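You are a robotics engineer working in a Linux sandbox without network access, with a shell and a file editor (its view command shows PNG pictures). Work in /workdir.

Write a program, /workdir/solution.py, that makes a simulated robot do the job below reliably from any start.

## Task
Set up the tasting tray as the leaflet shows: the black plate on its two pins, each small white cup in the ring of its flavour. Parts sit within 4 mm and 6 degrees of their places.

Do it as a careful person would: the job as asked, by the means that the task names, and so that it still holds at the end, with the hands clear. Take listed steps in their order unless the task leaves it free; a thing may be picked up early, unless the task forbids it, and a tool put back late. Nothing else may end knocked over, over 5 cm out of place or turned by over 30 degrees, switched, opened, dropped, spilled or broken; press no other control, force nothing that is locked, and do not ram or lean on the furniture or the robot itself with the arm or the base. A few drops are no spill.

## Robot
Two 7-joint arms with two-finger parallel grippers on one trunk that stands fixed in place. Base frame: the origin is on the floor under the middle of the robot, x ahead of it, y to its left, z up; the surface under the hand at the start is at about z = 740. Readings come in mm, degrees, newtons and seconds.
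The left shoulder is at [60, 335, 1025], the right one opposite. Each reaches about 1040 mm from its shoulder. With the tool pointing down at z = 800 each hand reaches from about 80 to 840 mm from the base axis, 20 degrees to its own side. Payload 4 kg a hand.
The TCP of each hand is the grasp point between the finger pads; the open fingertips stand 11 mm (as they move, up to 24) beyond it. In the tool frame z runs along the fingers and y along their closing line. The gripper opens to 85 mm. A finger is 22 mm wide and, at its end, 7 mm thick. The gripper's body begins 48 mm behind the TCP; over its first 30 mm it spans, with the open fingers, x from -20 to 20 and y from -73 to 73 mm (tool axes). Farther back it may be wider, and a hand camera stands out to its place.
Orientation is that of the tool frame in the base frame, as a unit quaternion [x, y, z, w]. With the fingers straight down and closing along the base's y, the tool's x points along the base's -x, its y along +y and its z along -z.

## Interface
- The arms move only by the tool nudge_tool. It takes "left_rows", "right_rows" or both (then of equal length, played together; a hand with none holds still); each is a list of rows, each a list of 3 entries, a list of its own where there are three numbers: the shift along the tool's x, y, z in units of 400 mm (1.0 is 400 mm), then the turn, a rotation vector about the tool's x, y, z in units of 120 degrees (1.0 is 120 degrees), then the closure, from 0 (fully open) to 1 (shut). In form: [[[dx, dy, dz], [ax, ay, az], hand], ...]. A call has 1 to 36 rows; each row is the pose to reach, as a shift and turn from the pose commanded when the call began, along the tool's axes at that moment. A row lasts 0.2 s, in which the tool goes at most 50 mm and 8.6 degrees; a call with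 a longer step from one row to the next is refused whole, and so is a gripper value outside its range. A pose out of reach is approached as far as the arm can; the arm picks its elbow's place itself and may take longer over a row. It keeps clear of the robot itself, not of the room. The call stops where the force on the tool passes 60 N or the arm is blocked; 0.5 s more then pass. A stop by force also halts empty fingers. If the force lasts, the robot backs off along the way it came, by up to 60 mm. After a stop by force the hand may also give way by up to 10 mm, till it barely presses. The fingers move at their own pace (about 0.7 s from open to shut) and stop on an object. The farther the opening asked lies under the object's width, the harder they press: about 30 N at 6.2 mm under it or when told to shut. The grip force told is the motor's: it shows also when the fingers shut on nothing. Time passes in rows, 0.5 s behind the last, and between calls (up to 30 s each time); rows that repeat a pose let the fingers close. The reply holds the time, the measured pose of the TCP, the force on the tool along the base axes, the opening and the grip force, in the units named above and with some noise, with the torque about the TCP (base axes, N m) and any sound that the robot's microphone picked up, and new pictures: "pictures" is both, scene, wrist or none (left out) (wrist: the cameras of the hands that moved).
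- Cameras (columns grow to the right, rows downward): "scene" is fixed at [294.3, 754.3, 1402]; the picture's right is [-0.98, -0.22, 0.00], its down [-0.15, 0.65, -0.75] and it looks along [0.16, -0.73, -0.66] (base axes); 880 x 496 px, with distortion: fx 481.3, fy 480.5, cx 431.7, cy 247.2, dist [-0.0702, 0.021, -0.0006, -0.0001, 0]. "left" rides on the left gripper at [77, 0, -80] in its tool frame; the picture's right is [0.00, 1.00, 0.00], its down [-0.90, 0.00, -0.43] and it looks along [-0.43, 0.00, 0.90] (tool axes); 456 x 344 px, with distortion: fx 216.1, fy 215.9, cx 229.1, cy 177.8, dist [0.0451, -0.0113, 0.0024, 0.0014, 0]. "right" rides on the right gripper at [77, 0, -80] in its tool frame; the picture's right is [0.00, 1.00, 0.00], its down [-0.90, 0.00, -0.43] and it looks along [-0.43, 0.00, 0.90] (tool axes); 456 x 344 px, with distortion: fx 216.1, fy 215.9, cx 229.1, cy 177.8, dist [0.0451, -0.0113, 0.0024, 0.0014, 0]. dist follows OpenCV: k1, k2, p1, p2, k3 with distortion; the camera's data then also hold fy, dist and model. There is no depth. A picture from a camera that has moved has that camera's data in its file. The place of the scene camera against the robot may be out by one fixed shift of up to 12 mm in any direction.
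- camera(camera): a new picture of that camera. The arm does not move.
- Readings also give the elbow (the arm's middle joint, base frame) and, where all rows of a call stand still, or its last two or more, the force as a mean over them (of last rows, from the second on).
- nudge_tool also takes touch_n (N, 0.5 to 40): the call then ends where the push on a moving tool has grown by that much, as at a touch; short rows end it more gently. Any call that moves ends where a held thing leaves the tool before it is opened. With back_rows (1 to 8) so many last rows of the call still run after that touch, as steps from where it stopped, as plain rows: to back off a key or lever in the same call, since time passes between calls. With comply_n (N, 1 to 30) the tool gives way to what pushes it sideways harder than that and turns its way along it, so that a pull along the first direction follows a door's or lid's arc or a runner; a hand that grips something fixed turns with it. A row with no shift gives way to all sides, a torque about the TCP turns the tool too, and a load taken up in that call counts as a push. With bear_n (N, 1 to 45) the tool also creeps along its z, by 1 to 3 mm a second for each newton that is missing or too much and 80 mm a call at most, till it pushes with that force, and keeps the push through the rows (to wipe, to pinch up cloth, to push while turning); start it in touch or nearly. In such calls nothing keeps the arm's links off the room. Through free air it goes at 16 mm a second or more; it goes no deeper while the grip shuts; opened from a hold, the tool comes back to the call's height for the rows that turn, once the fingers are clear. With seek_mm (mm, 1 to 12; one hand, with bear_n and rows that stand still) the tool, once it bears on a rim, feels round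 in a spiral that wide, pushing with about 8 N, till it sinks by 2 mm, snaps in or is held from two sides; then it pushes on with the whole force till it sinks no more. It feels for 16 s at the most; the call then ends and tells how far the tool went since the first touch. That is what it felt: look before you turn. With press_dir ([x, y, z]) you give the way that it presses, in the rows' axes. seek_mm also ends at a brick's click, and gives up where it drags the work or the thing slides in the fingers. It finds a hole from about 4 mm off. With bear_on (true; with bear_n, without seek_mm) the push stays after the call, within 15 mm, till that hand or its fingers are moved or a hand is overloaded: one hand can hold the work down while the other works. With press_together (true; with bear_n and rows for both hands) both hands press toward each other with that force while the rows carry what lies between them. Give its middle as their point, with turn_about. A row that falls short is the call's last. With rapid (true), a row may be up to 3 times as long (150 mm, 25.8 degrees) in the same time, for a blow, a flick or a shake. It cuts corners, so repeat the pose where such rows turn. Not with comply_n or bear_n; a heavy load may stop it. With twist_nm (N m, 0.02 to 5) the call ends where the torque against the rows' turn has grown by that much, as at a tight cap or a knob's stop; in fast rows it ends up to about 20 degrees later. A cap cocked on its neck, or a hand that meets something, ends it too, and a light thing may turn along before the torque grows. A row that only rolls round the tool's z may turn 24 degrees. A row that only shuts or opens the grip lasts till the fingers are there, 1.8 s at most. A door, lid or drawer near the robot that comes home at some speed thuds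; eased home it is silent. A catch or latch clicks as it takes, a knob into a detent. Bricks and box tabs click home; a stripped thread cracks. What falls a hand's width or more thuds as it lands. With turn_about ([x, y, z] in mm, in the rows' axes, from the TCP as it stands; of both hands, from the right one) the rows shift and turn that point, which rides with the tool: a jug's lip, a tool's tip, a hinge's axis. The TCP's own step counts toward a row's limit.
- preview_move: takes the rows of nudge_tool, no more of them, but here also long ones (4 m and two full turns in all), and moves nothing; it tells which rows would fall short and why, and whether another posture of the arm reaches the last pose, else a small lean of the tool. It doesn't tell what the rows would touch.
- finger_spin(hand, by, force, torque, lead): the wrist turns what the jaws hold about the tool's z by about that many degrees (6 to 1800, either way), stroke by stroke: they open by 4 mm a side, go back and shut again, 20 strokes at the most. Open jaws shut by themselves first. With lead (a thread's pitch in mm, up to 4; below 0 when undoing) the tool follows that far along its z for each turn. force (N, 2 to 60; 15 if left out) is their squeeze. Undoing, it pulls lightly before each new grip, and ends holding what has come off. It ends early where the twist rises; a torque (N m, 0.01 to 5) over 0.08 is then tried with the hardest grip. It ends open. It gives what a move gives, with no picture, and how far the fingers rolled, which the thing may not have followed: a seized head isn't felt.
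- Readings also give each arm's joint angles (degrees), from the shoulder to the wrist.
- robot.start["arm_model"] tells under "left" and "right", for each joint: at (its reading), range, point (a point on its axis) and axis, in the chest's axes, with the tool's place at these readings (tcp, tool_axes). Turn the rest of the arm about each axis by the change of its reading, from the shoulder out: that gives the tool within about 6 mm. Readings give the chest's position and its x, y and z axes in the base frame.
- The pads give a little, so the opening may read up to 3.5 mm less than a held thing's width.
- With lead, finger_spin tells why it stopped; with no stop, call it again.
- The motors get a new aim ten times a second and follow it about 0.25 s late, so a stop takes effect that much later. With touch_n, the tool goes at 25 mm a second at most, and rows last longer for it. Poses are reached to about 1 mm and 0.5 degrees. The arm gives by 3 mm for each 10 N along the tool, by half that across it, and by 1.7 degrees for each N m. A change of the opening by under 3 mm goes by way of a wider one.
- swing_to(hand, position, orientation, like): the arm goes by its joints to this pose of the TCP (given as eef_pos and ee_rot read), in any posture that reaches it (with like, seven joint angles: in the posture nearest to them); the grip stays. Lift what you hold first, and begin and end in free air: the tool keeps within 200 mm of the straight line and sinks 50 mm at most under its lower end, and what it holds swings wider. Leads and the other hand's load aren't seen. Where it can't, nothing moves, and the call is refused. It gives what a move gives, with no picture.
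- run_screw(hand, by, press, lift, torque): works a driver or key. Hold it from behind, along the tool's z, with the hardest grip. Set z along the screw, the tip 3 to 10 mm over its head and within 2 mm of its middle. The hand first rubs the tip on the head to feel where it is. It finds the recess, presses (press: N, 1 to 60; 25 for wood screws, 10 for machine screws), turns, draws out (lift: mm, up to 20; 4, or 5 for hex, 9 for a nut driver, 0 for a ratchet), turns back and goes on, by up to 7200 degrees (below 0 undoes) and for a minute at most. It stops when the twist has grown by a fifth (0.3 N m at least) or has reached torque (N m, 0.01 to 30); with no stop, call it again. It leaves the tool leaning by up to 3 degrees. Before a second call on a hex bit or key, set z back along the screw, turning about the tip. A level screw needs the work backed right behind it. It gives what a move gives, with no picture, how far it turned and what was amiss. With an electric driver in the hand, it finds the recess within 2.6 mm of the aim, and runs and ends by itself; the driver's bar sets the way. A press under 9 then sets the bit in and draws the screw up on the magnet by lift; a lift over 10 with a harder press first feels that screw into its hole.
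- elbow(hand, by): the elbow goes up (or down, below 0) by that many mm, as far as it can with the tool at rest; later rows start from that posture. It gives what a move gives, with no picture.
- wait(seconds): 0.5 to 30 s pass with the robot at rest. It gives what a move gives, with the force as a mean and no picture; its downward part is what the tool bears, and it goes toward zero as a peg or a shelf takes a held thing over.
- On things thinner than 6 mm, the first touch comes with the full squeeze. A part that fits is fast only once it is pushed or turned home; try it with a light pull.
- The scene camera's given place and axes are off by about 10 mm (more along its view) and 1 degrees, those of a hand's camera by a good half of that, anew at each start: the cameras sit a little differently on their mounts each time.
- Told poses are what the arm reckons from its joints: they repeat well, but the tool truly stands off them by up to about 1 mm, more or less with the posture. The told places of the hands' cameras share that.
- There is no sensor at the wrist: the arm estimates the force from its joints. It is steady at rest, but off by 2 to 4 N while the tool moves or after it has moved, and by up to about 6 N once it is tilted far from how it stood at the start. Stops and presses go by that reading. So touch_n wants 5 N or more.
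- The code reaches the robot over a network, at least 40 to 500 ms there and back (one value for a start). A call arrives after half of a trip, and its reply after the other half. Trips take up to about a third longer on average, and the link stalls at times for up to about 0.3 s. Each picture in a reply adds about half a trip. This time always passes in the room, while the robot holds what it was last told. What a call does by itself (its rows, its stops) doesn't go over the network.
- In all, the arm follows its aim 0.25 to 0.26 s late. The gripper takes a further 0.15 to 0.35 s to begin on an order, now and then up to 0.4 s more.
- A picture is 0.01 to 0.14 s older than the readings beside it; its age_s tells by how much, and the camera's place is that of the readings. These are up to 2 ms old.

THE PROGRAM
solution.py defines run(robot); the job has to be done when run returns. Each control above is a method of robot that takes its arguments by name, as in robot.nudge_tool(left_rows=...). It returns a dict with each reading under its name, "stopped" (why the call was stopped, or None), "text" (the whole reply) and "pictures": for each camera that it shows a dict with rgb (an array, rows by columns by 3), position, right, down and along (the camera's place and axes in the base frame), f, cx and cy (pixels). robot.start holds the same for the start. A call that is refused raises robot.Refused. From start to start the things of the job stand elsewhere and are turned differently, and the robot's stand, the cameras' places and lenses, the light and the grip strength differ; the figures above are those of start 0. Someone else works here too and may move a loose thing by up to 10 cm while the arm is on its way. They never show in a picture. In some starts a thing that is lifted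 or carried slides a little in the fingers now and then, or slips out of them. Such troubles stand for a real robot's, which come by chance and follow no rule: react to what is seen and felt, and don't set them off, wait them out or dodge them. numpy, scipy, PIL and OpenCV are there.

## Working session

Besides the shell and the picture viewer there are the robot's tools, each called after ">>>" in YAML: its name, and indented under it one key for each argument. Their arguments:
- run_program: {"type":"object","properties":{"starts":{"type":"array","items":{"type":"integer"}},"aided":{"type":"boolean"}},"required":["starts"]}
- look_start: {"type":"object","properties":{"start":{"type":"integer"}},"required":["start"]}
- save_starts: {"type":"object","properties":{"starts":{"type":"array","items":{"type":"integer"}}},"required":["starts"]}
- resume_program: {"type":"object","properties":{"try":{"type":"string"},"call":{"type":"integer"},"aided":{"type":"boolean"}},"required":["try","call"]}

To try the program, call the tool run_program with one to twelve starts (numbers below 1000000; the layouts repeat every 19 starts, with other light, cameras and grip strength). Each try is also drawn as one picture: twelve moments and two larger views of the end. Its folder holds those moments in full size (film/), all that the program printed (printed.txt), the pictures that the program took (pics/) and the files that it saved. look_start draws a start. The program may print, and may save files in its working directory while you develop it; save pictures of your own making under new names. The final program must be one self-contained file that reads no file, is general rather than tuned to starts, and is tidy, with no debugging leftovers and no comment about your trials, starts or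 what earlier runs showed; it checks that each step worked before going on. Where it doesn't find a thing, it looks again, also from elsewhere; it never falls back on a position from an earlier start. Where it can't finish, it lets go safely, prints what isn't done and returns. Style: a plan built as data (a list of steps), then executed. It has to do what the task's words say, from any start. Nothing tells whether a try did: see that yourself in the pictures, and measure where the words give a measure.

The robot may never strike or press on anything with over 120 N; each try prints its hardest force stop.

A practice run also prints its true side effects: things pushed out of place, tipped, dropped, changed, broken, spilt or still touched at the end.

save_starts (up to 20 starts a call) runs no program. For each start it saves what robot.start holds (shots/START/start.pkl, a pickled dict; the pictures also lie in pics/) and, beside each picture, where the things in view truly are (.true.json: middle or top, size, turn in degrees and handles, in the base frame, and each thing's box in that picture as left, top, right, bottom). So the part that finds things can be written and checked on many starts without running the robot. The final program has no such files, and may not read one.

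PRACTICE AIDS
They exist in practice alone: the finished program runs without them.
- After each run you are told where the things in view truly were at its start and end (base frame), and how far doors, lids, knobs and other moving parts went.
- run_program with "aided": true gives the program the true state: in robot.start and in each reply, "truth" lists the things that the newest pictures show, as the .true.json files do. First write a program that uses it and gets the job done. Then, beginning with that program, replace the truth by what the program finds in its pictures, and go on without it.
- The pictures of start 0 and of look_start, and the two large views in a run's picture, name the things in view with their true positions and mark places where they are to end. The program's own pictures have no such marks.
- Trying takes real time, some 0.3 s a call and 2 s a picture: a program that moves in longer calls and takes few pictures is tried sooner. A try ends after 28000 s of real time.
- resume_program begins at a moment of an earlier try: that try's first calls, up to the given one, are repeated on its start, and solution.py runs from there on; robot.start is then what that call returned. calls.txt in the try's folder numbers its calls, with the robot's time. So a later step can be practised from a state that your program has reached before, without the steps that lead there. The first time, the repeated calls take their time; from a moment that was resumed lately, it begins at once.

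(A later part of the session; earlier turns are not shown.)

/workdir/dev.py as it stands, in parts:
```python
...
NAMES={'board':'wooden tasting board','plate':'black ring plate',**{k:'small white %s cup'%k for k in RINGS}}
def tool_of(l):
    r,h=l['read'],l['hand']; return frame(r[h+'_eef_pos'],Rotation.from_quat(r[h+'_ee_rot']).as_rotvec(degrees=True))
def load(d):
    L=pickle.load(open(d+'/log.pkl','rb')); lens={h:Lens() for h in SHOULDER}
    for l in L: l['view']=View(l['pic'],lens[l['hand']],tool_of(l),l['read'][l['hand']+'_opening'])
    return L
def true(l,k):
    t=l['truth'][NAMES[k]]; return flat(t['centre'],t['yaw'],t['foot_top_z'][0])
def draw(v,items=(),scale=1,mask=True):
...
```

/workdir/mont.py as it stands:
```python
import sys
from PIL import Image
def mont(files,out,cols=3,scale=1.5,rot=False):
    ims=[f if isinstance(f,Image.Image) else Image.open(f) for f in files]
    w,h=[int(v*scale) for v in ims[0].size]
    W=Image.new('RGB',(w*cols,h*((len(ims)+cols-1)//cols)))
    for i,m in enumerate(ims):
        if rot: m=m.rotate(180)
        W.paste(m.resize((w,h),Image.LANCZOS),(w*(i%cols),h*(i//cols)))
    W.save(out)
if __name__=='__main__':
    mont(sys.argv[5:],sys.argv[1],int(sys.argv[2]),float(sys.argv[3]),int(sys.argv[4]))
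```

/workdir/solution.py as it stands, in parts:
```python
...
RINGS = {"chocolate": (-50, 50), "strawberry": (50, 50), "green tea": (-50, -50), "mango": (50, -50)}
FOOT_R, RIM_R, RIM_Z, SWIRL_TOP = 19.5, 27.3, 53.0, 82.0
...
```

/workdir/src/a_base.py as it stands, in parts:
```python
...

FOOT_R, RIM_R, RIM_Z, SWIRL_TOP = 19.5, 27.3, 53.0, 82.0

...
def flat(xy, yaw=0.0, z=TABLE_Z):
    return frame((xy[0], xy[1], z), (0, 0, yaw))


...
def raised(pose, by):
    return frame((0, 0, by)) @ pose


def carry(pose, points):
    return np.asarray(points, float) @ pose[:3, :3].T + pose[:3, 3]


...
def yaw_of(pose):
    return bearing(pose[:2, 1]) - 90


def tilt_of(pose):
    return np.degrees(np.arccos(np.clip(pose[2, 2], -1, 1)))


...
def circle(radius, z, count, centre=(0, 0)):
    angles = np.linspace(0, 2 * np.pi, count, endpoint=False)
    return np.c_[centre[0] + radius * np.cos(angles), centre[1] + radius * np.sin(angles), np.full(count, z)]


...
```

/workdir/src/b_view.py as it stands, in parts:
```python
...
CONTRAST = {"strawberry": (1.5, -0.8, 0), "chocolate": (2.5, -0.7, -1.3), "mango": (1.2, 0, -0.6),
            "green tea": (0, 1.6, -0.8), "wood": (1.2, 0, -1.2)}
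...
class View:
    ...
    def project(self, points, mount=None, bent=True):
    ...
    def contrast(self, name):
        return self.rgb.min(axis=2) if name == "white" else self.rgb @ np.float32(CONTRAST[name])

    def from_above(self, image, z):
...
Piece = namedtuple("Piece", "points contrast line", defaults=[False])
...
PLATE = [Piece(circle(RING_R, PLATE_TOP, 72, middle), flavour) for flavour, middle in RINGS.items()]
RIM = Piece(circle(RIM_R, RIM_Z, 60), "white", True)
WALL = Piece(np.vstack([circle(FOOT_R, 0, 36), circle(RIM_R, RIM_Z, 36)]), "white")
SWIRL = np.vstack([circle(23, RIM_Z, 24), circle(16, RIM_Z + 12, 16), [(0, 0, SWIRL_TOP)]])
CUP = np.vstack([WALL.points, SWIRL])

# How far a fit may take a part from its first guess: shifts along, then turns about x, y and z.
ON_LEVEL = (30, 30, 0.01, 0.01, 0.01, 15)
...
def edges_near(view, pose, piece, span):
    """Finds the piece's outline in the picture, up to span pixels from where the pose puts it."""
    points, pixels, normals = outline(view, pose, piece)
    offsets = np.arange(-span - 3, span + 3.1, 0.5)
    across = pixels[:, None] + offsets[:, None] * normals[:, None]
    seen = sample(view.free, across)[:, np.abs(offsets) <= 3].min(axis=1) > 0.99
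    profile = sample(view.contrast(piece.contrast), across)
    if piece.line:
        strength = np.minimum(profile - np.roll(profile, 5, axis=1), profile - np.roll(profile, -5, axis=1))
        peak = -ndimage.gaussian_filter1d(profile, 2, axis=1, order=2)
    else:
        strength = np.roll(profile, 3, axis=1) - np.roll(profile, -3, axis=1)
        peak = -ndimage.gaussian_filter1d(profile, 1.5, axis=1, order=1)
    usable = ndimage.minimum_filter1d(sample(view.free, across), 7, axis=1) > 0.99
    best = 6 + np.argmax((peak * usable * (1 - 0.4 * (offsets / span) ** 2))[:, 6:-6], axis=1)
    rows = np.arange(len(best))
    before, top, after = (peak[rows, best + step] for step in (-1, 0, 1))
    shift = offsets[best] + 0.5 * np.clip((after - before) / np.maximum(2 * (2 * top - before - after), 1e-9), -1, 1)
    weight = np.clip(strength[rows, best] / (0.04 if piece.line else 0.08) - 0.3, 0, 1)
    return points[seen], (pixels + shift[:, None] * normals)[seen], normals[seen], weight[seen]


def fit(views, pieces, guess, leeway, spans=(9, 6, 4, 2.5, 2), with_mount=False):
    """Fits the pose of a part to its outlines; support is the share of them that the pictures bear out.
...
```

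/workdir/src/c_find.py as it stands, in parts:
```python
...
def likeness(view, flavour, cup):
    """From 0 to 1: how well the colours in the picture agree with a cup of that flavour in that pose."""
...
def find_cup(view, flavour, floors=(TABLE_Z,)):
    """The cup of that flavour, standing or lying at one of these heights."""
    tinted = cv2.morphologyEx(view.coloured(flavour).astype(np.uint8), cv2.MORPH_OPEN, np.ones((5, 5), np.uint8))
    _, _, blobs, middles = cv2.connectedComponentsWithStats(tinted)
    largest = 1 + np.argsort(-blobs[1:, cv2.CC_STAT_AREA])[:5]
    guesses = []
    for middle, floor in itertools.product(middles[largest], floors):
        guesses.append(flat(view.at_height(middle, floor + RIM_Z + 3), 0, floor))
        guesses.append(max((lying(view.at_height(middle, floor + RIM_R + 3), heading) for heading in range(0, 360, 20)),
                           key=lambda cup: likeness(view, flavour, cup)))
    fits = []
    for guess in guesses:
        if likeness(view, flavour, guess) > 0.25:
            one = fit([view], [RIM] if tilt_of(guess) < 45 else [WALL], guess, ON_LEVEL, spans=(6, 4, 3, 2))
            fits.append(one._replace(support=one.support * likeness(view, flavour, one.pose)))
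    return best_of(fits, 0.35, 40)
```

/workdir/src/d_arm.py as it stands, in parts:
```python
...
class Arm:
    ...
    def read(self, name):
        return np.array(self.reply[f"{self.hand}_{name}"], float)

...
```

View /workdir/o.png

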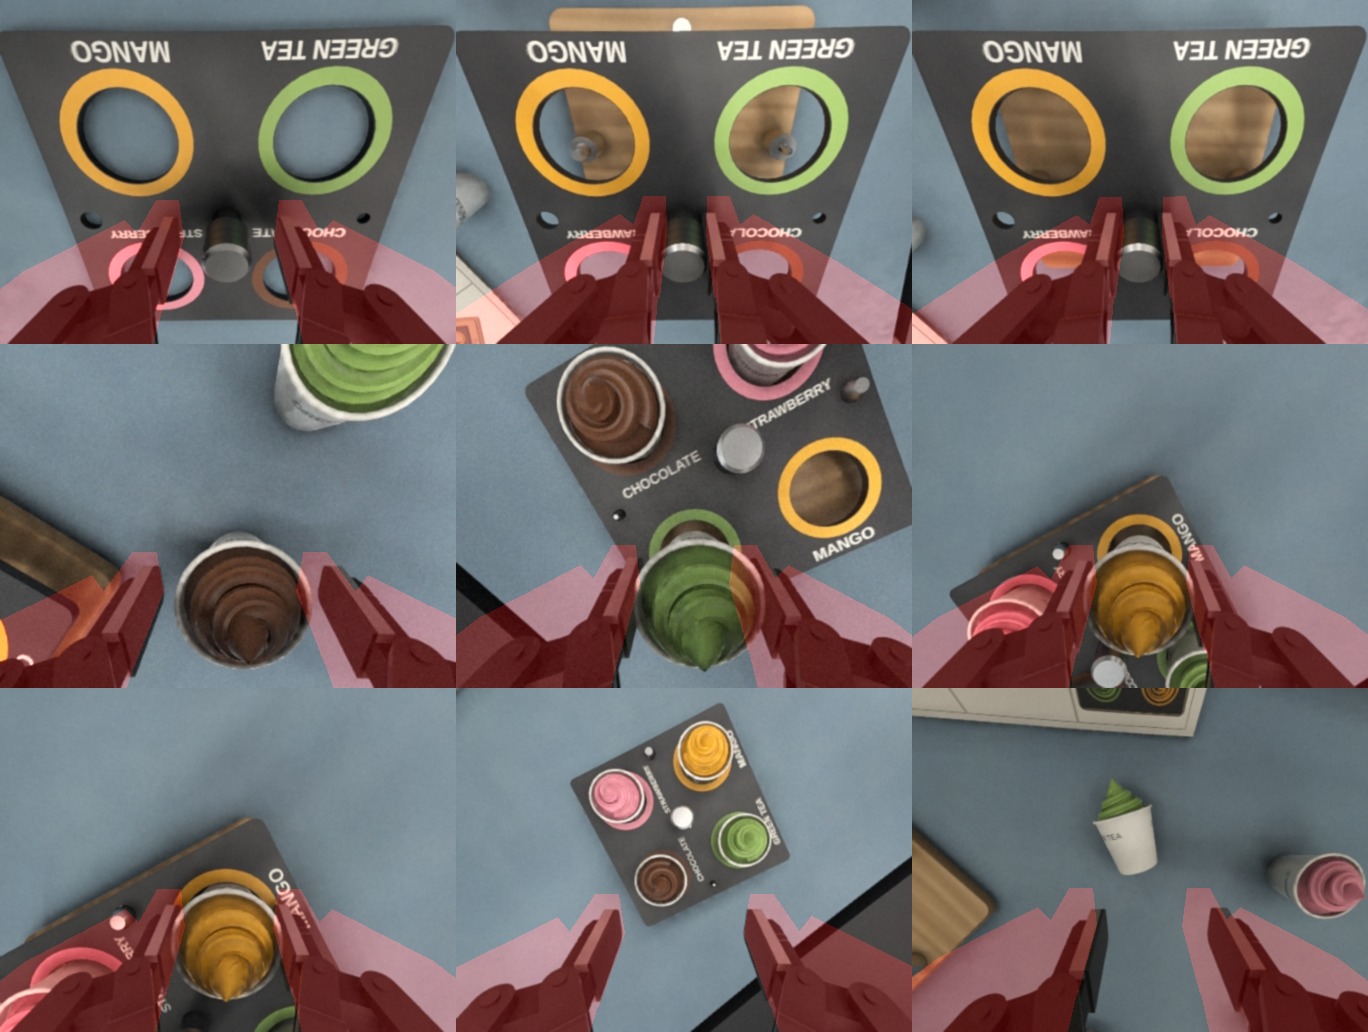

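```bash
cd /workdir && cat > t2.py <<'E'
from dev import *
for s in (0,1,12,15):
    L=load('runs/004_start%d'%s)
    for h,tag in (('left','plate'),('right','tray')):
        P=[l for l in L if l['tag']==tag and l['hand']==h]
        f=fit([l['view'] for l in P],PLATE,true(P[0],'plate'),ON_LEVEL,spans=(14,10,7,4,2.5,2),with_mount=True)
    print('START',s)
    def show(l,f,k):
        e=np.linalg.inv(tool_of(l))[:3,:3]@(carry(f.pose,(0,0,42*(k in RINGS)))-carry(true(l,k),(0,0,42*(k in RINGS))))
        return '%s s%.2f l%d e%s t%.0f|'%(l['tag'][-5:],f.support,f.length,np.round(e,1),tilt_of(f.pose))
    print(*[show(l,fit([l['view']],PLATE,true(l,'plate'),ANY_WAY),'plate') for l in L[13:19]])
    for i,k in enumerate(RINGS):
        print(L[23+5*i]['hand'][0],*[show(l,fit([l['view']],[RIM],true(l,k),(20,20,20,1,1,.01),spans=(8,5,3,2)),k) for l in L[23+5*i:27+5*i] if NAMES[k] in l['truth']],
              show(L[43],fit([L[43]['view']],[RIM],true(L[43],k),(20,20,20,.1,.1,.01),spans=(6,4,3,2)),k) if NAMES[k] in L[43]['truth'] else '')
E
python3 t2.py
```

```text
START 0
hover s1.00 l798 e[ 1.1  1.2 -0.1] t0| edown s1.00 l1013 e[ 0.8  1.1 -0.3] t0| eheld s1.00 l822 e[ 0.4  1.4 -0.7] t0| eover s1.00 l822 e[ 0.7 -0.3 -0.6] t0| over2 s1.00 l822 e[ 0.5  0.3 -0.9] t0| ateon s1.00 l825 e[ 0.6  0.1 -0.1] t0|
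r hover s1.00 l186 e[ 1.  -0.5 -2.5] t0| pdown s0.37 l127 e[ 0.9 -0.5 -3. ] t0| pheld s0.42 l102 e[ 0.1  0.6 -3. ] t0| pover s0.47 l117 e[-2.9  0.3 -0.7] t0| end s1.00 l159 e[ 1.7  1.5 -1.4] t0|
r hover s1.00 l189 e[ 1.8  0.1 -2.5] t0| pdown s0.67 l226 e[ 2.   0.4 -2.8] t1| pheld s0.62 l143 e[ 0.3  0.6 -3.1] t0| pover s0.58 l138 e[-6.9  0.9  2.6] t0| end s1.00 l165 e[ 0.5 -0.8  2.9] t0|
r hover s1.00 l186 e[ 1.8 -0.2 -2.7] t0| pdown s0.45 l155 e[ 1.4 -0.1 -2.8] t0| pheld s0.37 l89 e[ 0.4  0.1 -2.9] t0| pover s0.46 l111 e[ 0.6  0.5 -2.7] t0| end s0.95 l154 e[ 2.6  1.2 -1.8] t0|
l hover s1.00 l174 e[ 1.9  1.8 -2.8] t0| pdown s0.60 l212 e[ 1.1  2.  -2.9] t0| pheld s0.63 l141 e[ 1.   1.1 -2.5] t0| pover s0.73 l165 e[-0.   1.1 -1.6] t0| end s0.95 l165 e[ 1.8  0.3 -2.1] t0|
START 1
hover s1.00 l768 e[-1.  -0.   0.1] t0| edown s1.00 l963 e[-0.9  0.1 -0.1] t0| eheld s1.00 l768 e[-0.8  0.6 -0.5] t0| eover s0.98 l768 e[-0.2  1.8 -1.7] t1| over2 s0.98 l771 e[-0.2  1.2 -1. ] t0| ateon s0.99 l771 e[-0.5  1.3 -0.3] t0|
l hover s1.00 l168 e[ 0.   1.4 -2.8] t0| pdown s0.00 l0 e[0. 0. 0.] t0| pheld s1.00 l78 e[ 0.2  2.6 -3.6] t0| pover s0.00 l0 e[0. 0. 0.] t0| end s1.00 l113 e[ 0.8  1.3 -3. ] t0|
r hover s1.00 l171 e[ 1.3  0.3 -2.5] t0| pdown s0.74 l248 e[ 0.7  0.8 -2.2] t0| pheld s1.00 l156 e[-3.   0.3  6.2] t0| pover s0.00 l0 e[0. 0. 0.] t0| end s0.00 l0 e[0. 0. 0.] t0|
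r hover s1.00 l174 e[ 1.3  0.6 -2.6] t0| pdown s0.67 l236 e[ 1.   1.  -2.6] t0| pheld s1.00 l159 e[-2.6  0.6  4.3] t0| pover s0.00 l0 e[0. 0. 0.] t0| end s0.00 l0 e[0. 0. 0.] t0|
r hover s1.00 l171 e[ 1.1  0.6 -2.5] t0| pdown s0.61 l206 e[ 0.9  0.9 -2.6] t0| pheld s0.53 l116 e[-0.5  0.5 -1.4] t0| pover s0.71 l158 e[-0.1  1.1 -2.5] t0| end s1.00 l153 e[ 0.1  0.3 -1.8] t0|
START 12
hover s1.00 l774 e[ 0.4 -0.6  0.1] t0| edown s0.98 l972 e[ 0.3 -0.3 -0.3] t0| eheld s0.98 l811 e[ 0.6  0.1 -1.4] t1| eover s1.00 l777 e[ 0.1  1.2 -1.2] t0| over2 s1.00 l774 e[ 0.2  0.9 -0.9] t0| ateon s0.98 l780 e[ 0.7  0.7 -0.4] t0|
l hover s1.00 l174 e[ 0.1  0.2 -2.8] t0| pdown s0.83 l292 e[ 0.2  0.8 -3.2] t1| pheld s0.39 l95 e[-0.5  0.4 -3.2] t0| pover s0.63 l156 e[-0.1  0.1 -3.1] t1| end s1.00 l162 e[ 0.5 -0.1 -2.5] t0|
l hover s1.00 l174 e[-0.   0.7 -2.9] t0| pdown s0.85 l296 e[ 0.2  0.7 -3.6] t1| pheld s0.58 l137 e[-0.8  0.1 -2.9] t0| pover s0.00 l0 e[0. 0. 0.] t0| end s0.00 l0 e[0. 0. 0.] t0|
l hover s1.00 l174 e[ 0.4  0.2 -2.9] t0| pdown s0.71 l247 e[ 0.9  0.2 -3.6] t0| pheld s0.61 l145 e[-0.9  0.5 -2.6] t0| pover s0.79 l185 e[-1.7  0.3 -2.2] t0| end s1.00 l171 e[ 0.6 -1.4 -3. ] t0|
l hover s1.00 l174 e[ 0.6  0.4 -3.5] t0| pdown s0.68 l240 e[ 0.7 -0.1 -3.8] t0| pheld s0.79 l184 e[-1.3  0.4 -2.7] t0| pover s0.00 l0 e[0. 0. 0.] t0| end s1.00 l140 e[-3.3 -0.5 -0.4] t0|
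START 15
hover s0.99 l789 e[-0.1  0.  -0.2] t0| edown s0.98 l959 e[ 0.1  0.3 -0.3] t0| eheld s0.98 l819 e[ 0.3  0.6 -1.6] t0| eover s0.96 l802 e[-1.4  0.8 -1.1] t0| over2 s0.96 l780 e[-1.4  1.1 -1.1] t0| ateon s0.96 l782 e[-1.1  1.1 -0.5] t0|
r hover s1.00 l180 e[-0.5 -1.  -2.3] t0| pdown s0.35 l135 e[-0.7 -0.5 -2.9] t0| pheld s0.17 l39 e[-4.9 -0.2  2.1] t0| pover s0.18 l43 e[-4.9 -0.3  2.5] t0| end s1.00 l171 e[-0.4 -1.7 -1.5] t0|
r hover s1.00 l180 e[-0.6 -1.5 -2.7] t0| pdown s0.29 l104 e[-4.  -0.8  1.5] t0| pheld s0.69 l159 e[-4.9 -1.1  3.8] t0| pover s1.00 l249 e[ 0.1 -1.  -2.6] t0| end s1.00 l159 e[ 0.1  0.  -2.2] t0|
l hover s1.00 l171 e[ 0.3  0.7 -3. ] t0| pdown s0.62 l191 e[ 0.3  0.5 -3.5] t0| pheld s0.54 l130 e[-0.7  0.1 -2.4] t0| pover s0.74 l181 e[-0.6 -0.  -2.9] t0| end s0.98 l159 e[-1.4 -1.  -1.8] t0|
l hover s1.00 l171 e[-0.3  0.1 -3.5] t0| pdown s0.49 l149 e[-0.5 -0.5 -3.3] t0| pheld s0.57 l137 e[-1.3 -0.3 -2.5] t0| pover s0.56 l139 e[-0.8  0.1 -3.3] t0| end s1.00 l153 e[-0.5  0.3 -2.4] t0|
```

```bash
cd /workdir && sed -i 's/= 19.5, 27.3, 53.0, 82.0/= 19.5, 27.3, 54.5, 83.0/' src/a_base.py && cat > t3.py <<'E'
from dev import *
rows=[]
for s,idx in ((15,(24,25,30,31)),(0,(25,31,36,41))):
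    L=load('runs/004_start%d'%s)
    a=[];b=[]
    for i in idx:
        v=L[i]['view']; im=np.clip(v.rgb*170,0,255).astype(np.uint8)[175:344,145:315]
        a.append(cv2.resize(im,None,fx=2,fy=2,interpolation=cv2.INTER_CUBIC))
        g=np.log(v.rgb.min(axis=2)+.1)[175:344,145:315]
        b.append(cv2.resize(np.dstack([np.clip((g+2.3)*100,0,255).astype(np.uint8)]*3),None,fx=2,fy=2,interpolation=cv2.INTER_CUBIC))
    rows+=[np.hstack(a),np.hstack(b)]
Image.fromarray(np.vstack(rows[:3])).save('o.png')
E
python3 t3.py
```

```text
(no output)
```

View /workdir/o.png

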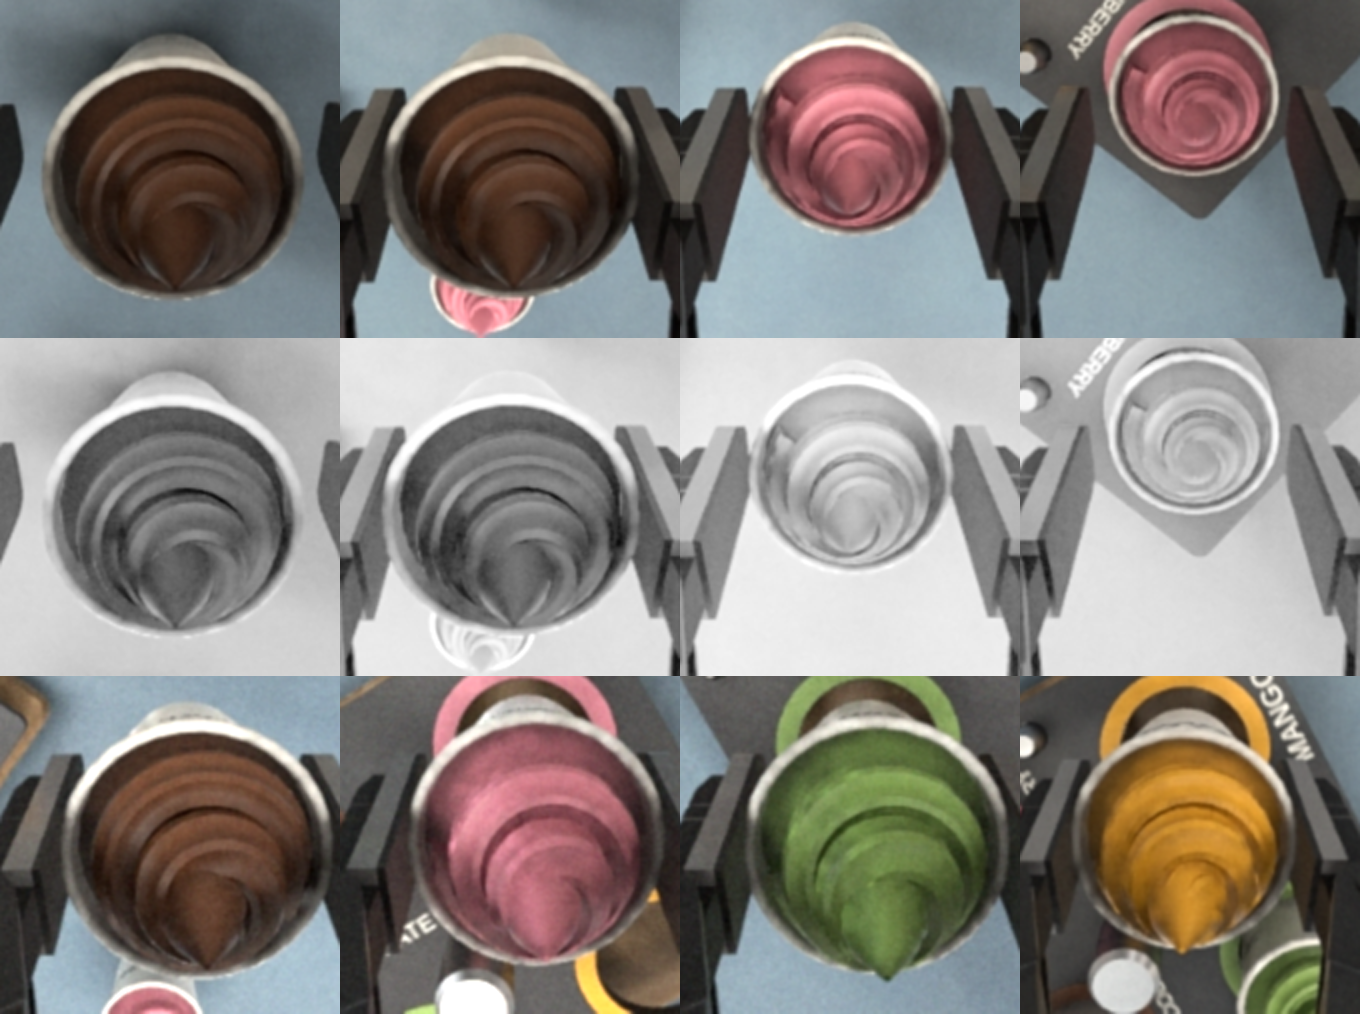

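```bash
cd /workdir && python3 - <<'E'
s=open('src/b_view.py').read()
s=s.replace('''        return self.rgb.min(axis=2) if name == "white" else self.rgb @ np.float32(CONTRAST[name])
''','''        if name == "white":
            return self.rgb.min(axis=2)
        if name == "filling":
            return -0.5 * np.log(self.rgb.min(axis=2) + 0.1)
        if name == "cup":
            return np.minimum(self.rgb @ np.float32((2, 0, -1.65)), 0.3)
        return self.rgb @ np.float32(CONTRAST[name])
''')
s=s.replace('''WALL = Piece(''','''MOUTH = Piece(circle(26.0, RIM_Z, 60), "filling")
WALL = Piece(''')
open('src/b_view.py','w').write(s)
E
cat > t2.py <<'E'
from dev import *
for s in (0,1,12,15):
    L=load('runs/004_start%d'%s)
    for h,tag in (('left','plate'),('right','tray')):
        P=[l for l in L if l['tag']==tag and l['hand']==h]
        f=fit([l['view'] for l in P],PLATE,true(P[0],'plate'),ON_LEVEL,spans=(14,10,7,4,2.5,2),with_mount=True)
    print('START',s)
    def show(l,k,lee):
        if NAMES[k] not in l['truth']: return '-'
        v=l['view']; v.free=v.free|True
        f=fit([v],[MOUTH],raised(true(l,k),1),lee,spans=(8,5,3,2))
        e=np.linalg.inv(tool_of(l))[:3,:3]@(carry(f.pose,(0,0,41))-carry(true(l,k),(0,0,42)))
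        return '%s %.2f %s t%.0f/%d|'%(l['tag'][-4:],f.support,np.round(e,1),tilt_of(f.pose),l['truth'][NAMES[k]]['tilt'])
    for i,k in enumerate(RINGS):
        print(*[show(l,k,(20,20,20,10,10,.01)) for l in L[23+5*i:27+5*i]],show(L[43],k,(20,20,20,.1,.1,.01)))
E
python3 t2.py
```

```text
START 0
over 1.00 [-2.  -0.2  3.6] t0/0| down 0.99 [ 0.  -0.4  0. ] t1/0| held 0.95 [-2.2  0.8  0.6] t4/0| over 0.99 [-1.3  0.5  1. ] t3/0| end 1.00 [-2.   0.7  6.2] t0/0|
over 1.00 [-0.4  0.2  2. ] t2/0| down 0.95 [0.6 0.3 0.2] t2/0| held 0.90 [-5.2  0.9  2.9] t9/1| over 0.98 [-4.3  0.7  3.6] t8/1| end 1.00 [-0.7 -1.6  7.9] t0/0|
over 1.00 [-0.1 -0.3  1.8] t0/0| down 0.93 [ 0.5  0.2 -0.1] t2/0| held 0.85 [-2.7  0.4  1.2] t5/0| over 0.95 [-2.7  0.6  1.7] t6/0| end 1.00 [0.8 2.3 3.5] t0/0|
over 1.00 [-1.4  1.6  3.5] t1/0| down 0.92 [-0.6  1.6  0.3] t2/0| held 0.90 [-4.7  1.2  3.6] t8/0| over 0.95 [-4.5  1.   3.5] t6/0| end 1.00 [1.3 0.7 3.7] t0/0|
START 1
over 1.00 [-3.8  1.6  4.8] t2/0| down 0.50 [-2.   0.7  0.9] t1/0| held 0.78 [-3.1  0.8  3. ] t0/0| over 0.00 [0. 0. 0.] t0/0| end 1.00 [-4.3 -3.4  5.4] t0/0|
over 1.00 [-0.5  0.2  2.2] t0/0| down 1.00 [0.2 0.8 0.1] t1/0| held 0.90 [-6.4  0.7 14.1] t3/0| over 0.00 [0. 0. 0.] t0/0| end 0.00 [0. 0. 0.] t0/0|
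over 1.00 [-1.7  0.9  2.8] t2/0| down 1.00 [-0.4  1.   0.2] t1/0| held 1.00 [-6.4  3.  11.2] t11/0| over 0.00 [0. 0. 0.] t0/0| end 0.00 [0. 0. 0.] t0/0|
over 1.00 [-1.9  0.9  4.3] t1/0| down 1.00 [-0.5  1.   0.6] t1/0| held 0.87 [-4.9  0.4  4.3] t7/0| over 0.92 [-5.8  1.4  3.9] t10/0| end 1.00 [-3.5 -0.1  5.7] t0/0|
START 12
over 1.00 [-3.9  0.3  4.2] t2/0| down 0.94 [-1.   0.3 -0. ] t0/0| held 0.96 [-3.4 -0.   1.2] t3/1| over 0.95 [-3.4 -0.3  1.5] t3/0| end 1.00 [-2.7  1.2  4.7] t0/0|
over 1.00 [-1.9  0.5  1.4] t1/0| down 0.99 [-1.7  0.4 -0.4] t2/0| held 0.94 [-6.4 -0.4  3.4] t8/0| over 0.71 [-0.1  0.5 -0.4] t1/0| end 0.74 [-0.9  0.5 -0.3] t0/0|
over 1.00 [-1.9  0.5  2.1] t1/0| down 0.95 [-1.  -0.2 -0.2] t2/0| held 0.81 [-6.4  0.1  3.4] t7/0| over 0.86 [-6.7  0.1  3.4] t7/0| end 1.00 [-0.1 -0.7  2.3] t0/0|
over 1.00 [-2.2  0.   2.2] t1/0| down 0.93 [-1.2 -0.1 -0.8] t3/0| held 0.87 [-7.1  0.5  3.5] t8/0| over 0.00 [0. 0. 0.] t0/0| end 1.00 [-10.9  -2.2   7.2] t0/0|
START 15
over 1.00 [-3.5 -0.9  3.6] t1/0| down 1.00 [-1.6 -0.4  0. ] t1/0| held 0.97 [-3.4  0.2  0.5] t3/0| over 0.94 [-3.3 -0.2  0.4] t3/0| end 1.00 [-0.9 -1.6  4.6] t0/0|
over 1.00 [-1.7 -1.6  0.7] t1/0| down 0.96 [-2.3 -0.9 -0.3] t2/0| held 1.00 [-4.8 -0.4  1.4] t7/2| over 1.00 [-0.8 -1.  -0. ] t0/0| end 1.00 [-1.2  0.6  2. ] t0/0|
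over 1.00 [-2.1  0.9  2.2] t1/0| down 1.00 [-0.8  0.3 -0.6] t1/0| held 0.89 [-5.1 -0.1  3.2] t6/0| over 0.86 [-5.  -0.6  2.9] t6/0| end 1.00 [-2.7 -1.8  2.7] t0/0|
over 1.00 [-3.2 -0.1  2.5] t2/0| down 0.97 [-1.7 -0.3 -0.3] t1/0| held 0.87 [-5.2 -0.   2.7] t6/0| over 0.87 [-5.6 -0.2  2.7] t6/0| end 1.00 [-3.5 -0.   3.9] t0/0|
```

```bash
cd /workdir && python3 - <<'E'
s=open('src/b_view.py').read()
s=s.replace('''            return self.rgb.min(axis=2)
        if name == "filling":
            return -0.5 * np.log(self.rgb.min(axis=2) + 0.1)
''','''            return np.log(self.rgb.min(axis=2) + 0.1)
''')
s=s.replace('''MOUTH = Piece(circle(26.0, RIM_Z, 60), "filling")
''','')
s=s.replace("profile - np.roll(profile, 5, axis=1), profile - np.roll(profile, -5, axis=1)","profile - np.roll(profile, 6, axis=1), profile - np.roll(profile, -6, axis=1)")
open('src/b_view.py','w').write(s)
E
sed -i 's/\[MOUTH\]/[RIM]/; s/(20,20,20,10,10,.01)/(20,20,20,1,1,.01)/' t2.py; python3 t2.py
```

```text
START 0
over 1.00 [-0.6 -0.5  1.5] t0/0| down 0.36 [ 0.7 -0.3 -0.7] t0/0| held 0.38 [-2.   0.7  0.3] t0/0| over 0.49 [-1.7  0.4  0.6] t0/0| end 1.00 [0.4 1.4 1.7] t0/0|
over 1.00 [0.9 0.2 0.5] t0/0| down 0.53 [ 1.   0.4 -0.1] t1/0| held 0.37 [-6.4  0.7  3. ] t0/1| over 0.55 [-5.6  0.7  3.8] t0/1| end 1.00 [-0.4 -0.9  5. ] t0/0|
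over 1.00 [ 0.6 -0.2  0.7] t0/0| down 0.29 [ 0.8  0.1 -0.3] t0/0| held 0.21 [-2.1  0.7  0.6] t0/0| over 0.38 [-4.1  0.6  2.1] t0/0| end 0.95 [1.6 1.3 0.9] t0/0|
over 1.00 [0.3 1.8 1.1] t0/0| down 0.30 [-0.5  2.   0.1] t0/0| held 0.45 [-3.2  1.3  2.2] t0/0| over 0.57 [-2.6  1.1  2. ] t0/0| end 0.95 [1.  0.3 0.9] t0/0|
START 1
over 1.00 [-1.4  1.4  1.1] t0/0| down 0.14 [-2.4 -0.3  1.6] t0/0| held 0.74 [-1.5  1.9  0.3] t0/0| over 0.00 [0. 0. 0.] t0/0| end 0.98 [-1.3 -0.1  1.2] t0/0|
over 1.00 [0.4 0.3 0.4] t0/0| down 0.65 [-0.6  0.7  0.8] t0/0| held 1.00 [-3.8  0.3  8.9] t0/0| over 0.00 [0. 0. 0.] t0/0| end 0.00 [0. 0. 0.] t0/0|
over 1.00 [-0.6  0.6  0.8] t0/0| down 0.56 [-0.8  0.7  0.3] t0/0| held 1.00 [-4.4  0.6  7.6] t0/0| over 0.00 [0. 0. 0.] t0/0| end 0.00 [0. 0. 0.] t0/0|
over 1.00 [-0.6  0.6  1.7] t0/0| down 0.27 [-0.9  1.   0.9] t0/0| held 0.36 [-2.9  0.6  2.4] t0/0| over 0.28 [-3.   0.6  1.7] t0/0| end 0.98 [-1.4  0.2  1.8] t0/0|
START 12
over 1.00 [-1.4  0.2  0.8] t0/0| down 0.66 [-0.2  0.8 -0.8] t1/0| held 0.33 [-2.7  0.2  0.4] t0/1| over 0.48 [-1.3  0.2 -0.3] t1/0| end 1.00 [-0.8  0.   0.6] t0/0|
over 1.00 [-0.9  0.7 -0.1] t0/0| down 0.71 [-0.9  0.8 -0.9] t1/0| held 0.46 [-3.7  0.3  1. ] t0/0| over 0.71 [ 1.7 -1.9 -2.2] t0/0| end 0.76 [ 1.  -0.9 -2.2] t0/0|
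over 1.00 [-0.7  0.2  0.3] t0/0| down 0.59 [ 0.8  0.1 -1.4] t0/0| held 0.36 [-1.6  0.4 -0.2] t0/0| over 0.51 [-4.2  0.6  1.3] t1/0| end 1.00 [-0.2 -1.3 -0.6] t0/0|
over 1.00 [-0.8  0.3  0.2] t0/0| down 0.37 [-1.3 -0.3 -0.4] t0/0| held 0.44 [-4.9  0.4  1.8] t0/0| over 0.00 [0. 0. 0.] t0/0| end 1.00 [-6.  -1.   3.2] t0/0|
START 15
over 1.00 [-2.1 -1.   1.6] t0/0| down 0.27 [-2.  -0.5 -0.1] t0/0| held 0.30 [-4.5  0.1  0.5] t0/0| over 0.35 [-4.  -0.1  0.4] t0/0| end 1.00 [-1.2 -1.7  1.2] t0/0|
over 1.00 [-1.5 -1.5  0.2] t0/0| down 0.44 [-2.2 -0.9 -0.4] t0/0| held 0.58 [-5.7 -1.2  6.1] t0/2| over 1.00 [-0.7 -1.   0. ] t0/0| end 1.00 [-0.8  0.   0.2] t0/0|
over 1.00 [-0.9  0.7  0.4] t0/0| down 0.36 [-1.4  0.3 -0.2] t0/0| held 0.37 [-4.4  0.3  2.2] t0/0| over 0.55 [-2.1  0.1  0.2] t0/0| end 0.98 [-2.3 -1.1  0.6] t0/0|
over 1.00 [-1.8  0.1  0.4] t0/0| down 0.26 [ 0.6 -0.5 -1.9] t0/0| held 0.41 [-4.3 -0.2  1.7] t0/0| over 0.36 [-2.9  0.3  0.2] t0/0| end 0.98 [-1.9  0.2  0.9] t0/0|
```

```bash
cd /workdir && python3 - <<'E'
s=open('src/b_view.py').read()
s=s.replace('''            return np.log(self.rgb.min(axis=2) + 0.1)
''','''            return self.rgb.min(axis=2)
        if name == "filling":
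            return -0.5 * np.log(self.rgb.min(axis=2) + 0.1)
''')
s=s.replace("profile - np.roll(profile, 6, axis=1), profile - np.roll(profile, -6, axis=1)","profile - np.roll(profile, 5, axis=1), profile - np.roll(profile, -5, axis=1)")
open('src/b_view.py','w').write(s)
E
cat > t3.py <<'E'
from dev import *
# affine motion of the filling between 'down' and 'held'
for d in ['runs/004_start0','runs/004_start12','runs/004_start15','runs/013_start10','runs/011_start6']:
    L=load(d); o=[]
    for i,l in enumerate(L[:-1]):
        if l['tag'] in('cupdown','before') and L[i+1]['tag']=='cupheld':
            a,b=l['view'],L[i+1]['view']
            m=np.zeros(a.free.shape,np.uint8); cv2.circle(m,(232,268),42,1,-1)
            g=[np.log(v.rgb.mean(axis=2)+.05) for v in(a,b)]; g=[x-cv2.GaussianBlur(x,(0,0),4) for x in g]
            try:
                c,W=cv2.findTransformECC(g[0],g[1],np.eye(2,3,dtype=np.float32),cv2.MOTION_AFFINE,(3,200,1e-6),m,5)
                o.append('%.2f sx%.3f sy%.3f d%s op%.1f f%.0f|'%(c,W[0,0],W[1,1],np.round(W@[232,268,1]-[232,268],1),L[i+1]['read'][l['hand']+'_opening'],L[i+1]['read'][l['hand']+'_grasp_force']))
            except cv2.error: o.append('x')
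    print(d[5:],*o)
E
python3 t3.py
```

```text
004_start0 0.89 sx0.980 sy1.013 d[0.2 1. ] op55.1 f9| 0.81 sx0.938 sy0.980 d[-0.5 -3.9] op53.0 f1| 0.83 sx0.971 sy0.999 d[ 0.6 -0.5] op54.1 f2| 0.83 sx0.964 sy0.983 d[-1.7 -1.3] op53.7 f4|
004_start12 0.89 sx0.970 sy1.000 d[-0.2 -0.5] op55.2 f7| 0.91 sx0.938 sy1.011 d[-2.7 -0.6] op53.6 f4| 0.88 sx0.962 sy0.997 d[-0.7 -1.2] op53.6 f4| x
004_start15 0.91 sx0.987 sy0.991 d[-0.6 -0.9] op55.2 f4| x 0.64 sx0.959 sy0.978 d[-0.9 -1.3] op54.4 f2| 0.81 sx0.943 sy1.007 d[-0.9 -0.7] op54.4 f2|
013_start10 0.81 sx1.011 sy1.036 d[-2.9 -1.3] op54.9 f10| 0.29 sx0.285 sy1.184 d[ 39.9 -31. ] op53.3 f4| x 0.86 sx0.976 sy0.997 d[-0.6 -4.4] op53.3 f4|
011_start6 0.94 sx0.993 sy0.999 d[-0.2 -0.2] op55.9 f2| 0.91 sx0.964 sy1.000 d[ 1.1 -1.4] op54.8 f1| x 0.90 sx0.961 sy0.996 d[ 0.9 -1.4] op54.3 f1|
```

```bash
cd /workdir && cat > t2.py <<'E'
from dev import *
MOUTH = Piece(circle(25.7, RIM_Z, 60), "filling")
for s in (0,1,12,15):
    L=load('runs/004_start%d'%s)
    for h,tag in (('left','plate'),('right','tray')):
        P=[l for l in L if l['tag']==tag and l['hand']==h]
        f=fit([l['view'] for l in P],PLATE,true(P[0],'plate'),ON_LEVEL,spans=(14,10,7,4,2.5,2),with_mount=True)
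    def show(l,k,pcs,free):
        v=copy.copy(l['view']); v.free=v.free|free
        T=tool_of(l); g=raised(true(l,k),1); g=flat(g[:2,3],yaw_of(T),g[2,3])
        sq=min(1,(l['read'][l['hand']+'_opening']-.7)/55.7)
        f=fit([v],[p._replace(points=p.points*(1,sq,1)) for p in pcs],g,(20,20,20,.3,.3,.01),spans=(8,5,3,2))
        e=np.linalg.inv(T)[:3,:3]@(carry(f.pose,(0,0,41))-carry(g,(0,0,41)))
        return '%.2f %5.1f%5.1f%5.1f|'%(f.support,*e)
    for i,k in enumerate(RINGS):
        for l in L[25+5*i:27+5*i]:
            if NAMES[k] not in l['truth']: continue
            r=carry(np.linalg.inv(tool_of(l))@true(l,k),(0,0,55.5))
            if abs(r[2])<25: print(s,k[:3],np.round(r),round(180-tilt_of(tool_of(l))),show(l,k,[RIM],False),show(l,k,[MOUTH],True),show(l,k,[RIM,MOUTH],False),show(l,k,[RIM,MOUTH],True),'%.2f'%likeness(l['view'],k,true(l,k)))
E
python3 t2.py
```

```text
0 cho [ 2. -0. -5.] 15 0.43  -0.3  0.6 -0.8| 0.94   0.9  0.4 -1.7| 0.62   0.9  0.5 -1.6| 0.64   0.7  0.4 -1.4| 0.77
0 cho [ 1.  0. -5.] 15 0.49   0.1  0.1 -0.5| 0.99   1.8  0.3 -1.6| 0.73   1.7  0.3 -1.4| 0.70   1.6  0.3 -1.4| 0.72
0 str [ 3.  0. -3.] 15 0.63   0.2  0.3 -1.3| 0.85   1.0  0.0 -1.4| 0.68   1.1  0.2 -1.8| 0.68   1.0  0.1 -1.6| 0.70
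0 str [ 2. -1. -3.] 15 0.72   0.4  0.5 -0.2| 0.98   1.8  0.4 -1.4| 0.77   1.5  0.4 -0.9| 0.80   1.5  0.4 -0.9| 0.65
0 gre [ 2.  0. -4.] 15 0.33   0.0 -0.1 -0.8| 0.82   1.6 -0.1 -2.0| 0.53   1.4 -0.1 -1.7| 0.55   1.2 -0.0 -1.6| 0.67
0 gre [ 2.  0. -4.] 15 0.48   0.5  0.6 -0.9| 0.85   1.8  0.4 -1.8| 0.59   1.8  0.4 -1.7| 0.61   1.8  0.4 -1.7| 0.64
0 man [ 1. -0. -4.] 15 0.62   1.1  1.3 -1.0| 0.82   1.9  1.2 -1.4| 0.78   1.8  1.2 -1.4| 0.74   1.6  1.2 -1.2| 0.60
0 man [ 2. -0. -4.] 15 0.80   0.7  1.1 -0.6| 0.91   1.3  1.0 -1.1| 0.90   1.2  1.0 -0.9| 0.91   1.0  1.0 -0.8| 0.60
1 cho [-256.   20.  -15.] 15 0.00   0.0  0.0  0.0| 0.00   0.0  0.0  0.0| 0.00   0.0  0.0  0.0| 0.00   0.0  0.0  0.0| 0.00
1 str [-158.  270.   10.] 15 0.00   0.0  0.0  0.0| 0.00   0.0  0.0  0.0| 0.00   0.0  0.0  0.0| 0.00   0.0  0.0  0.0| 0.00
1 man [ 1.  0. -6.] 15 0.54  -0.2  0.6 -0.1| 0.86   0.5  0.2 -0.6| 0.81   0.1  0.4 -0.3| 0.74  -0.0  0.3 -0.1| 0.58
1 man [ 1. -0. -5.] 15 0.66   0.1  1.4 -1.2| 0.92   0.6  1.3 -1.6| 0.84   0.3  1.3 -1.4| 0.81   0.3  1.3 -1.3| 0.53
12 cho [ 2.  0. -5.] 15 0.43  -0.9  0.5 -1.1| 0.94  -0.1  0.0 -1.4| 0.73  -0.3  0.0 -1.2| 0.77  -0.6  0.0 -1.0| 0.77
12 cho [ 2.  0. -5.] 15 0.59  -0.6  0.1 -0.9| 0.90   0.2 -0.3 -1.3| 0.82   0.2 -0.1 -1.4| 0.77   0.1 -0.1 -1.3| 0.73
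12 str [ 1.  0. -4.] 15 0.65   0.3  0.2 -1.8| 0.84   0.6 -0.1 -1.8| 0.81   0.8 -0.1 -2.1| 0.79   0.5  0.0 -1.9| 0.70
12 gre [ 2. -0. -5.] 15 0.60  -0.4  0.4 -1.3| 0.82   0.7  0.6 -2.3| 0.78   0.2  0.5 -1.8| 0.75   0.1  0.5 -1.7| 0.71
12 gre [ 2. -1. -5.] 15 0.77  -1.1  0.4 -0.9| 0.86   0.1  0.3 -2.0| 0.85  -0.6  0.3 -1.3| 0.81  -0.6  0.3 -1.3| 0.67
12 man [-2. -1.  7.] 15 0.74  -0.6  0.4 -1.6| 0.85   0.2  0.6 -2.6| 0.81  -0.5  0.4 -1.8| 0.79  -0.5  0.5 -1.7| 0.66
12 man [-235.  -15.   -8.] 15 0.00   0.0  0.0  0.0| 0.00   0.0  0.0  0.0| 0.00   0.0  0.0  0.0| 0.00   0.0  0.0  0.0| 0.00
15 cho [ 2. -1. -5.] 15 0.27  -1.7  0.1 -1.3| 0.94  -0.5  0.1 -1.8| 0.58  -0.4  0.2 -2.0| 0.62  -0.7  0.1 -1.7| 0.70
15 cho [ 3. -1. -5.] 15 0.44  -1.2  0.1 -1.5| 0.93  -0.2 -0.2 -1.9| 0.71  -0.2 -0.1 -2.0| 0.67  -0.4 -0.2 -1.8| 0.60
15 str [-6. -0. 16.] 15 0.80  -1.2 -0.9 -1.6| 0.95   0.0 -0.7 -2.8| 0.88  -0.7 -0.6 -2.1| 0.83  -0.8 -0.6 -2.0| 0.62
15 gre [ 1. -0. -6.] 15 0.55  -0.8  0.1 -0.6| 0.89   0.3  0.4 -1.5| 0.74   0.1  0.2 -1.3| 0.75  -0.1  0.3 -1.1| 0.62
15 gre [ 1.  0. -5.] 15 0.74  -0.8  0.1 -1.0| 0.92   0.1 -0.2 -1.5| 0.77   0.0 -0.2 -1.5| 0.79  -0.1 -0.2 -1.3| 0.58
15 man [ 1. -0. -5.] 15 0.61  -1.4  0.2 -0.7| 0.88  -0.3  0.1 -1.5| 0.76  -0.4  0.1 -1.4| 0.76  -0.5  0.1 -1.3| 0.67
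15 man [ 1. -0. -5.] 15 0.58  -0.8  0.3 -1.5| 0.86  -0.5  0.0 -1.5| 0.74  -0.3 -0.0 -1.8| 0.75  -0.6  0.1 -1.5| 0.58
```

```bash
cd /workdir && python3 - <<'E'
s=open('src/b_view.py').read()
a=s.index('RIM = Piece'); b=s.index('# How far a fit')
s=s[:a]+'''WALL = np.vstack([circle(FOOT_R, 0, 36), circle(RIM_R, RIM_Z, 36)])
SWIRL = np.vstack([circle(23, RIM_Z, 24), circle(15, RIM_Z + 12, 16), [(0, 0, SWIRL_TOP)]])
CUP_TOP = [Piece(circle(RIM_R, RIM_Z, 60), "white", True), Piece(circle(RIM_R - 1.8, RIM_Z, 60), "filling")]
CUP_SIDE = [Piece(WALL, "cup")]

'''+s[b:]
open('src/b_view.py','w').write(s)
s=open('src/c_find.py').read()
s=s.replace('WALL.points','WALL').replace('[RIM] if tilt_of(guess) < 45 else [WALL]','CUP_TOP if tilt_of(guess) < 45 else CUP_SIDE')
open('src/c_find.py','w').write(s)
E
cat > t3.py <<'E'
from dev import *
ims=[]
for d,k,idx in [('runs/010_start1','strawberry',(13,14,15,16,17,19,20)),('runs/010_start13','mango',(23,25)),('runs/011_start1','green tea',(18,19,20,21)),('runs/011_start13','mango',(25,)),('runs/013_start4','green tea',(16,17,18,19))]:
    L=load(d)
    for i in idx:
        l=L[i]; f=find_cup(l['view'],k); t=l['truth'][NAMES[k]]
        px=l['view'].project(np.array([t['centre']]))[0]
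        if not(0<px[0]<456 and 0<px[1]<344): continue
        print(d[5:],i,px,None if f is None else ('%.2f'%f.support,carry(f.pose,(0,0,41))-t['centre'],round(tilt_of(f.pose)),'%.2f'%likeness(l['view'],k,f.pose)))
        im=draw(l['view'],[(f.pose,CUP_SIDE+[Piece(SWIRL,0)])] if f else [],3,False); im=np.pad(im,((170,170),(170,170),(0,0))); x,y=(px*3).astype(int); ims.append(im[y:y+340,x:x+340])
ims+=[ims[0]*0]*(-len(ims)%4)
Image.fromarray(np.vstack([np.hstack(ims[i:i+4]) for i in range(0,len(ims),4)])).save('o.png')
E
python3 t3.py
```

```text
010_start1 13 [231.59 231.83] None
010_start1 14 [212.02  89.96] ('0.65', array([2.96, 0.33, 0.62]), 81, '0.83')
010_start1 15 [206.49  69.41] None
010_start1 16 [193.16  33.14] None
010_start1 17 [209.3   83.61] ('0.59', array([2.48, 0.02, 0.62]), 81, '0.76')
010_start1 19 [190.01  32.32] None
010_start1 20 [332.38 265.13] None
010_start13 23 [259.86 160.46] ('0.51', array([0.57, 2.11, 0.62]), 81, '0.72')
010_start13 25 [292.31 217.48] None
011_start1 18 [202.5  176.05] ('0.64', array([7.27, 1.97, 0.62]), 81, '0.81')
011_start1 19 [202.5 176. ] ('0.64', array([7.24, 2.07, 0.62]), 81, '0.80')
011_start1 20 [304.37 324.16] None
011_start13 25 [132.33 242.29] None
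013_start4 16 [205.53 137.65] None
013_start4 17 [205.52 137.65] None
```

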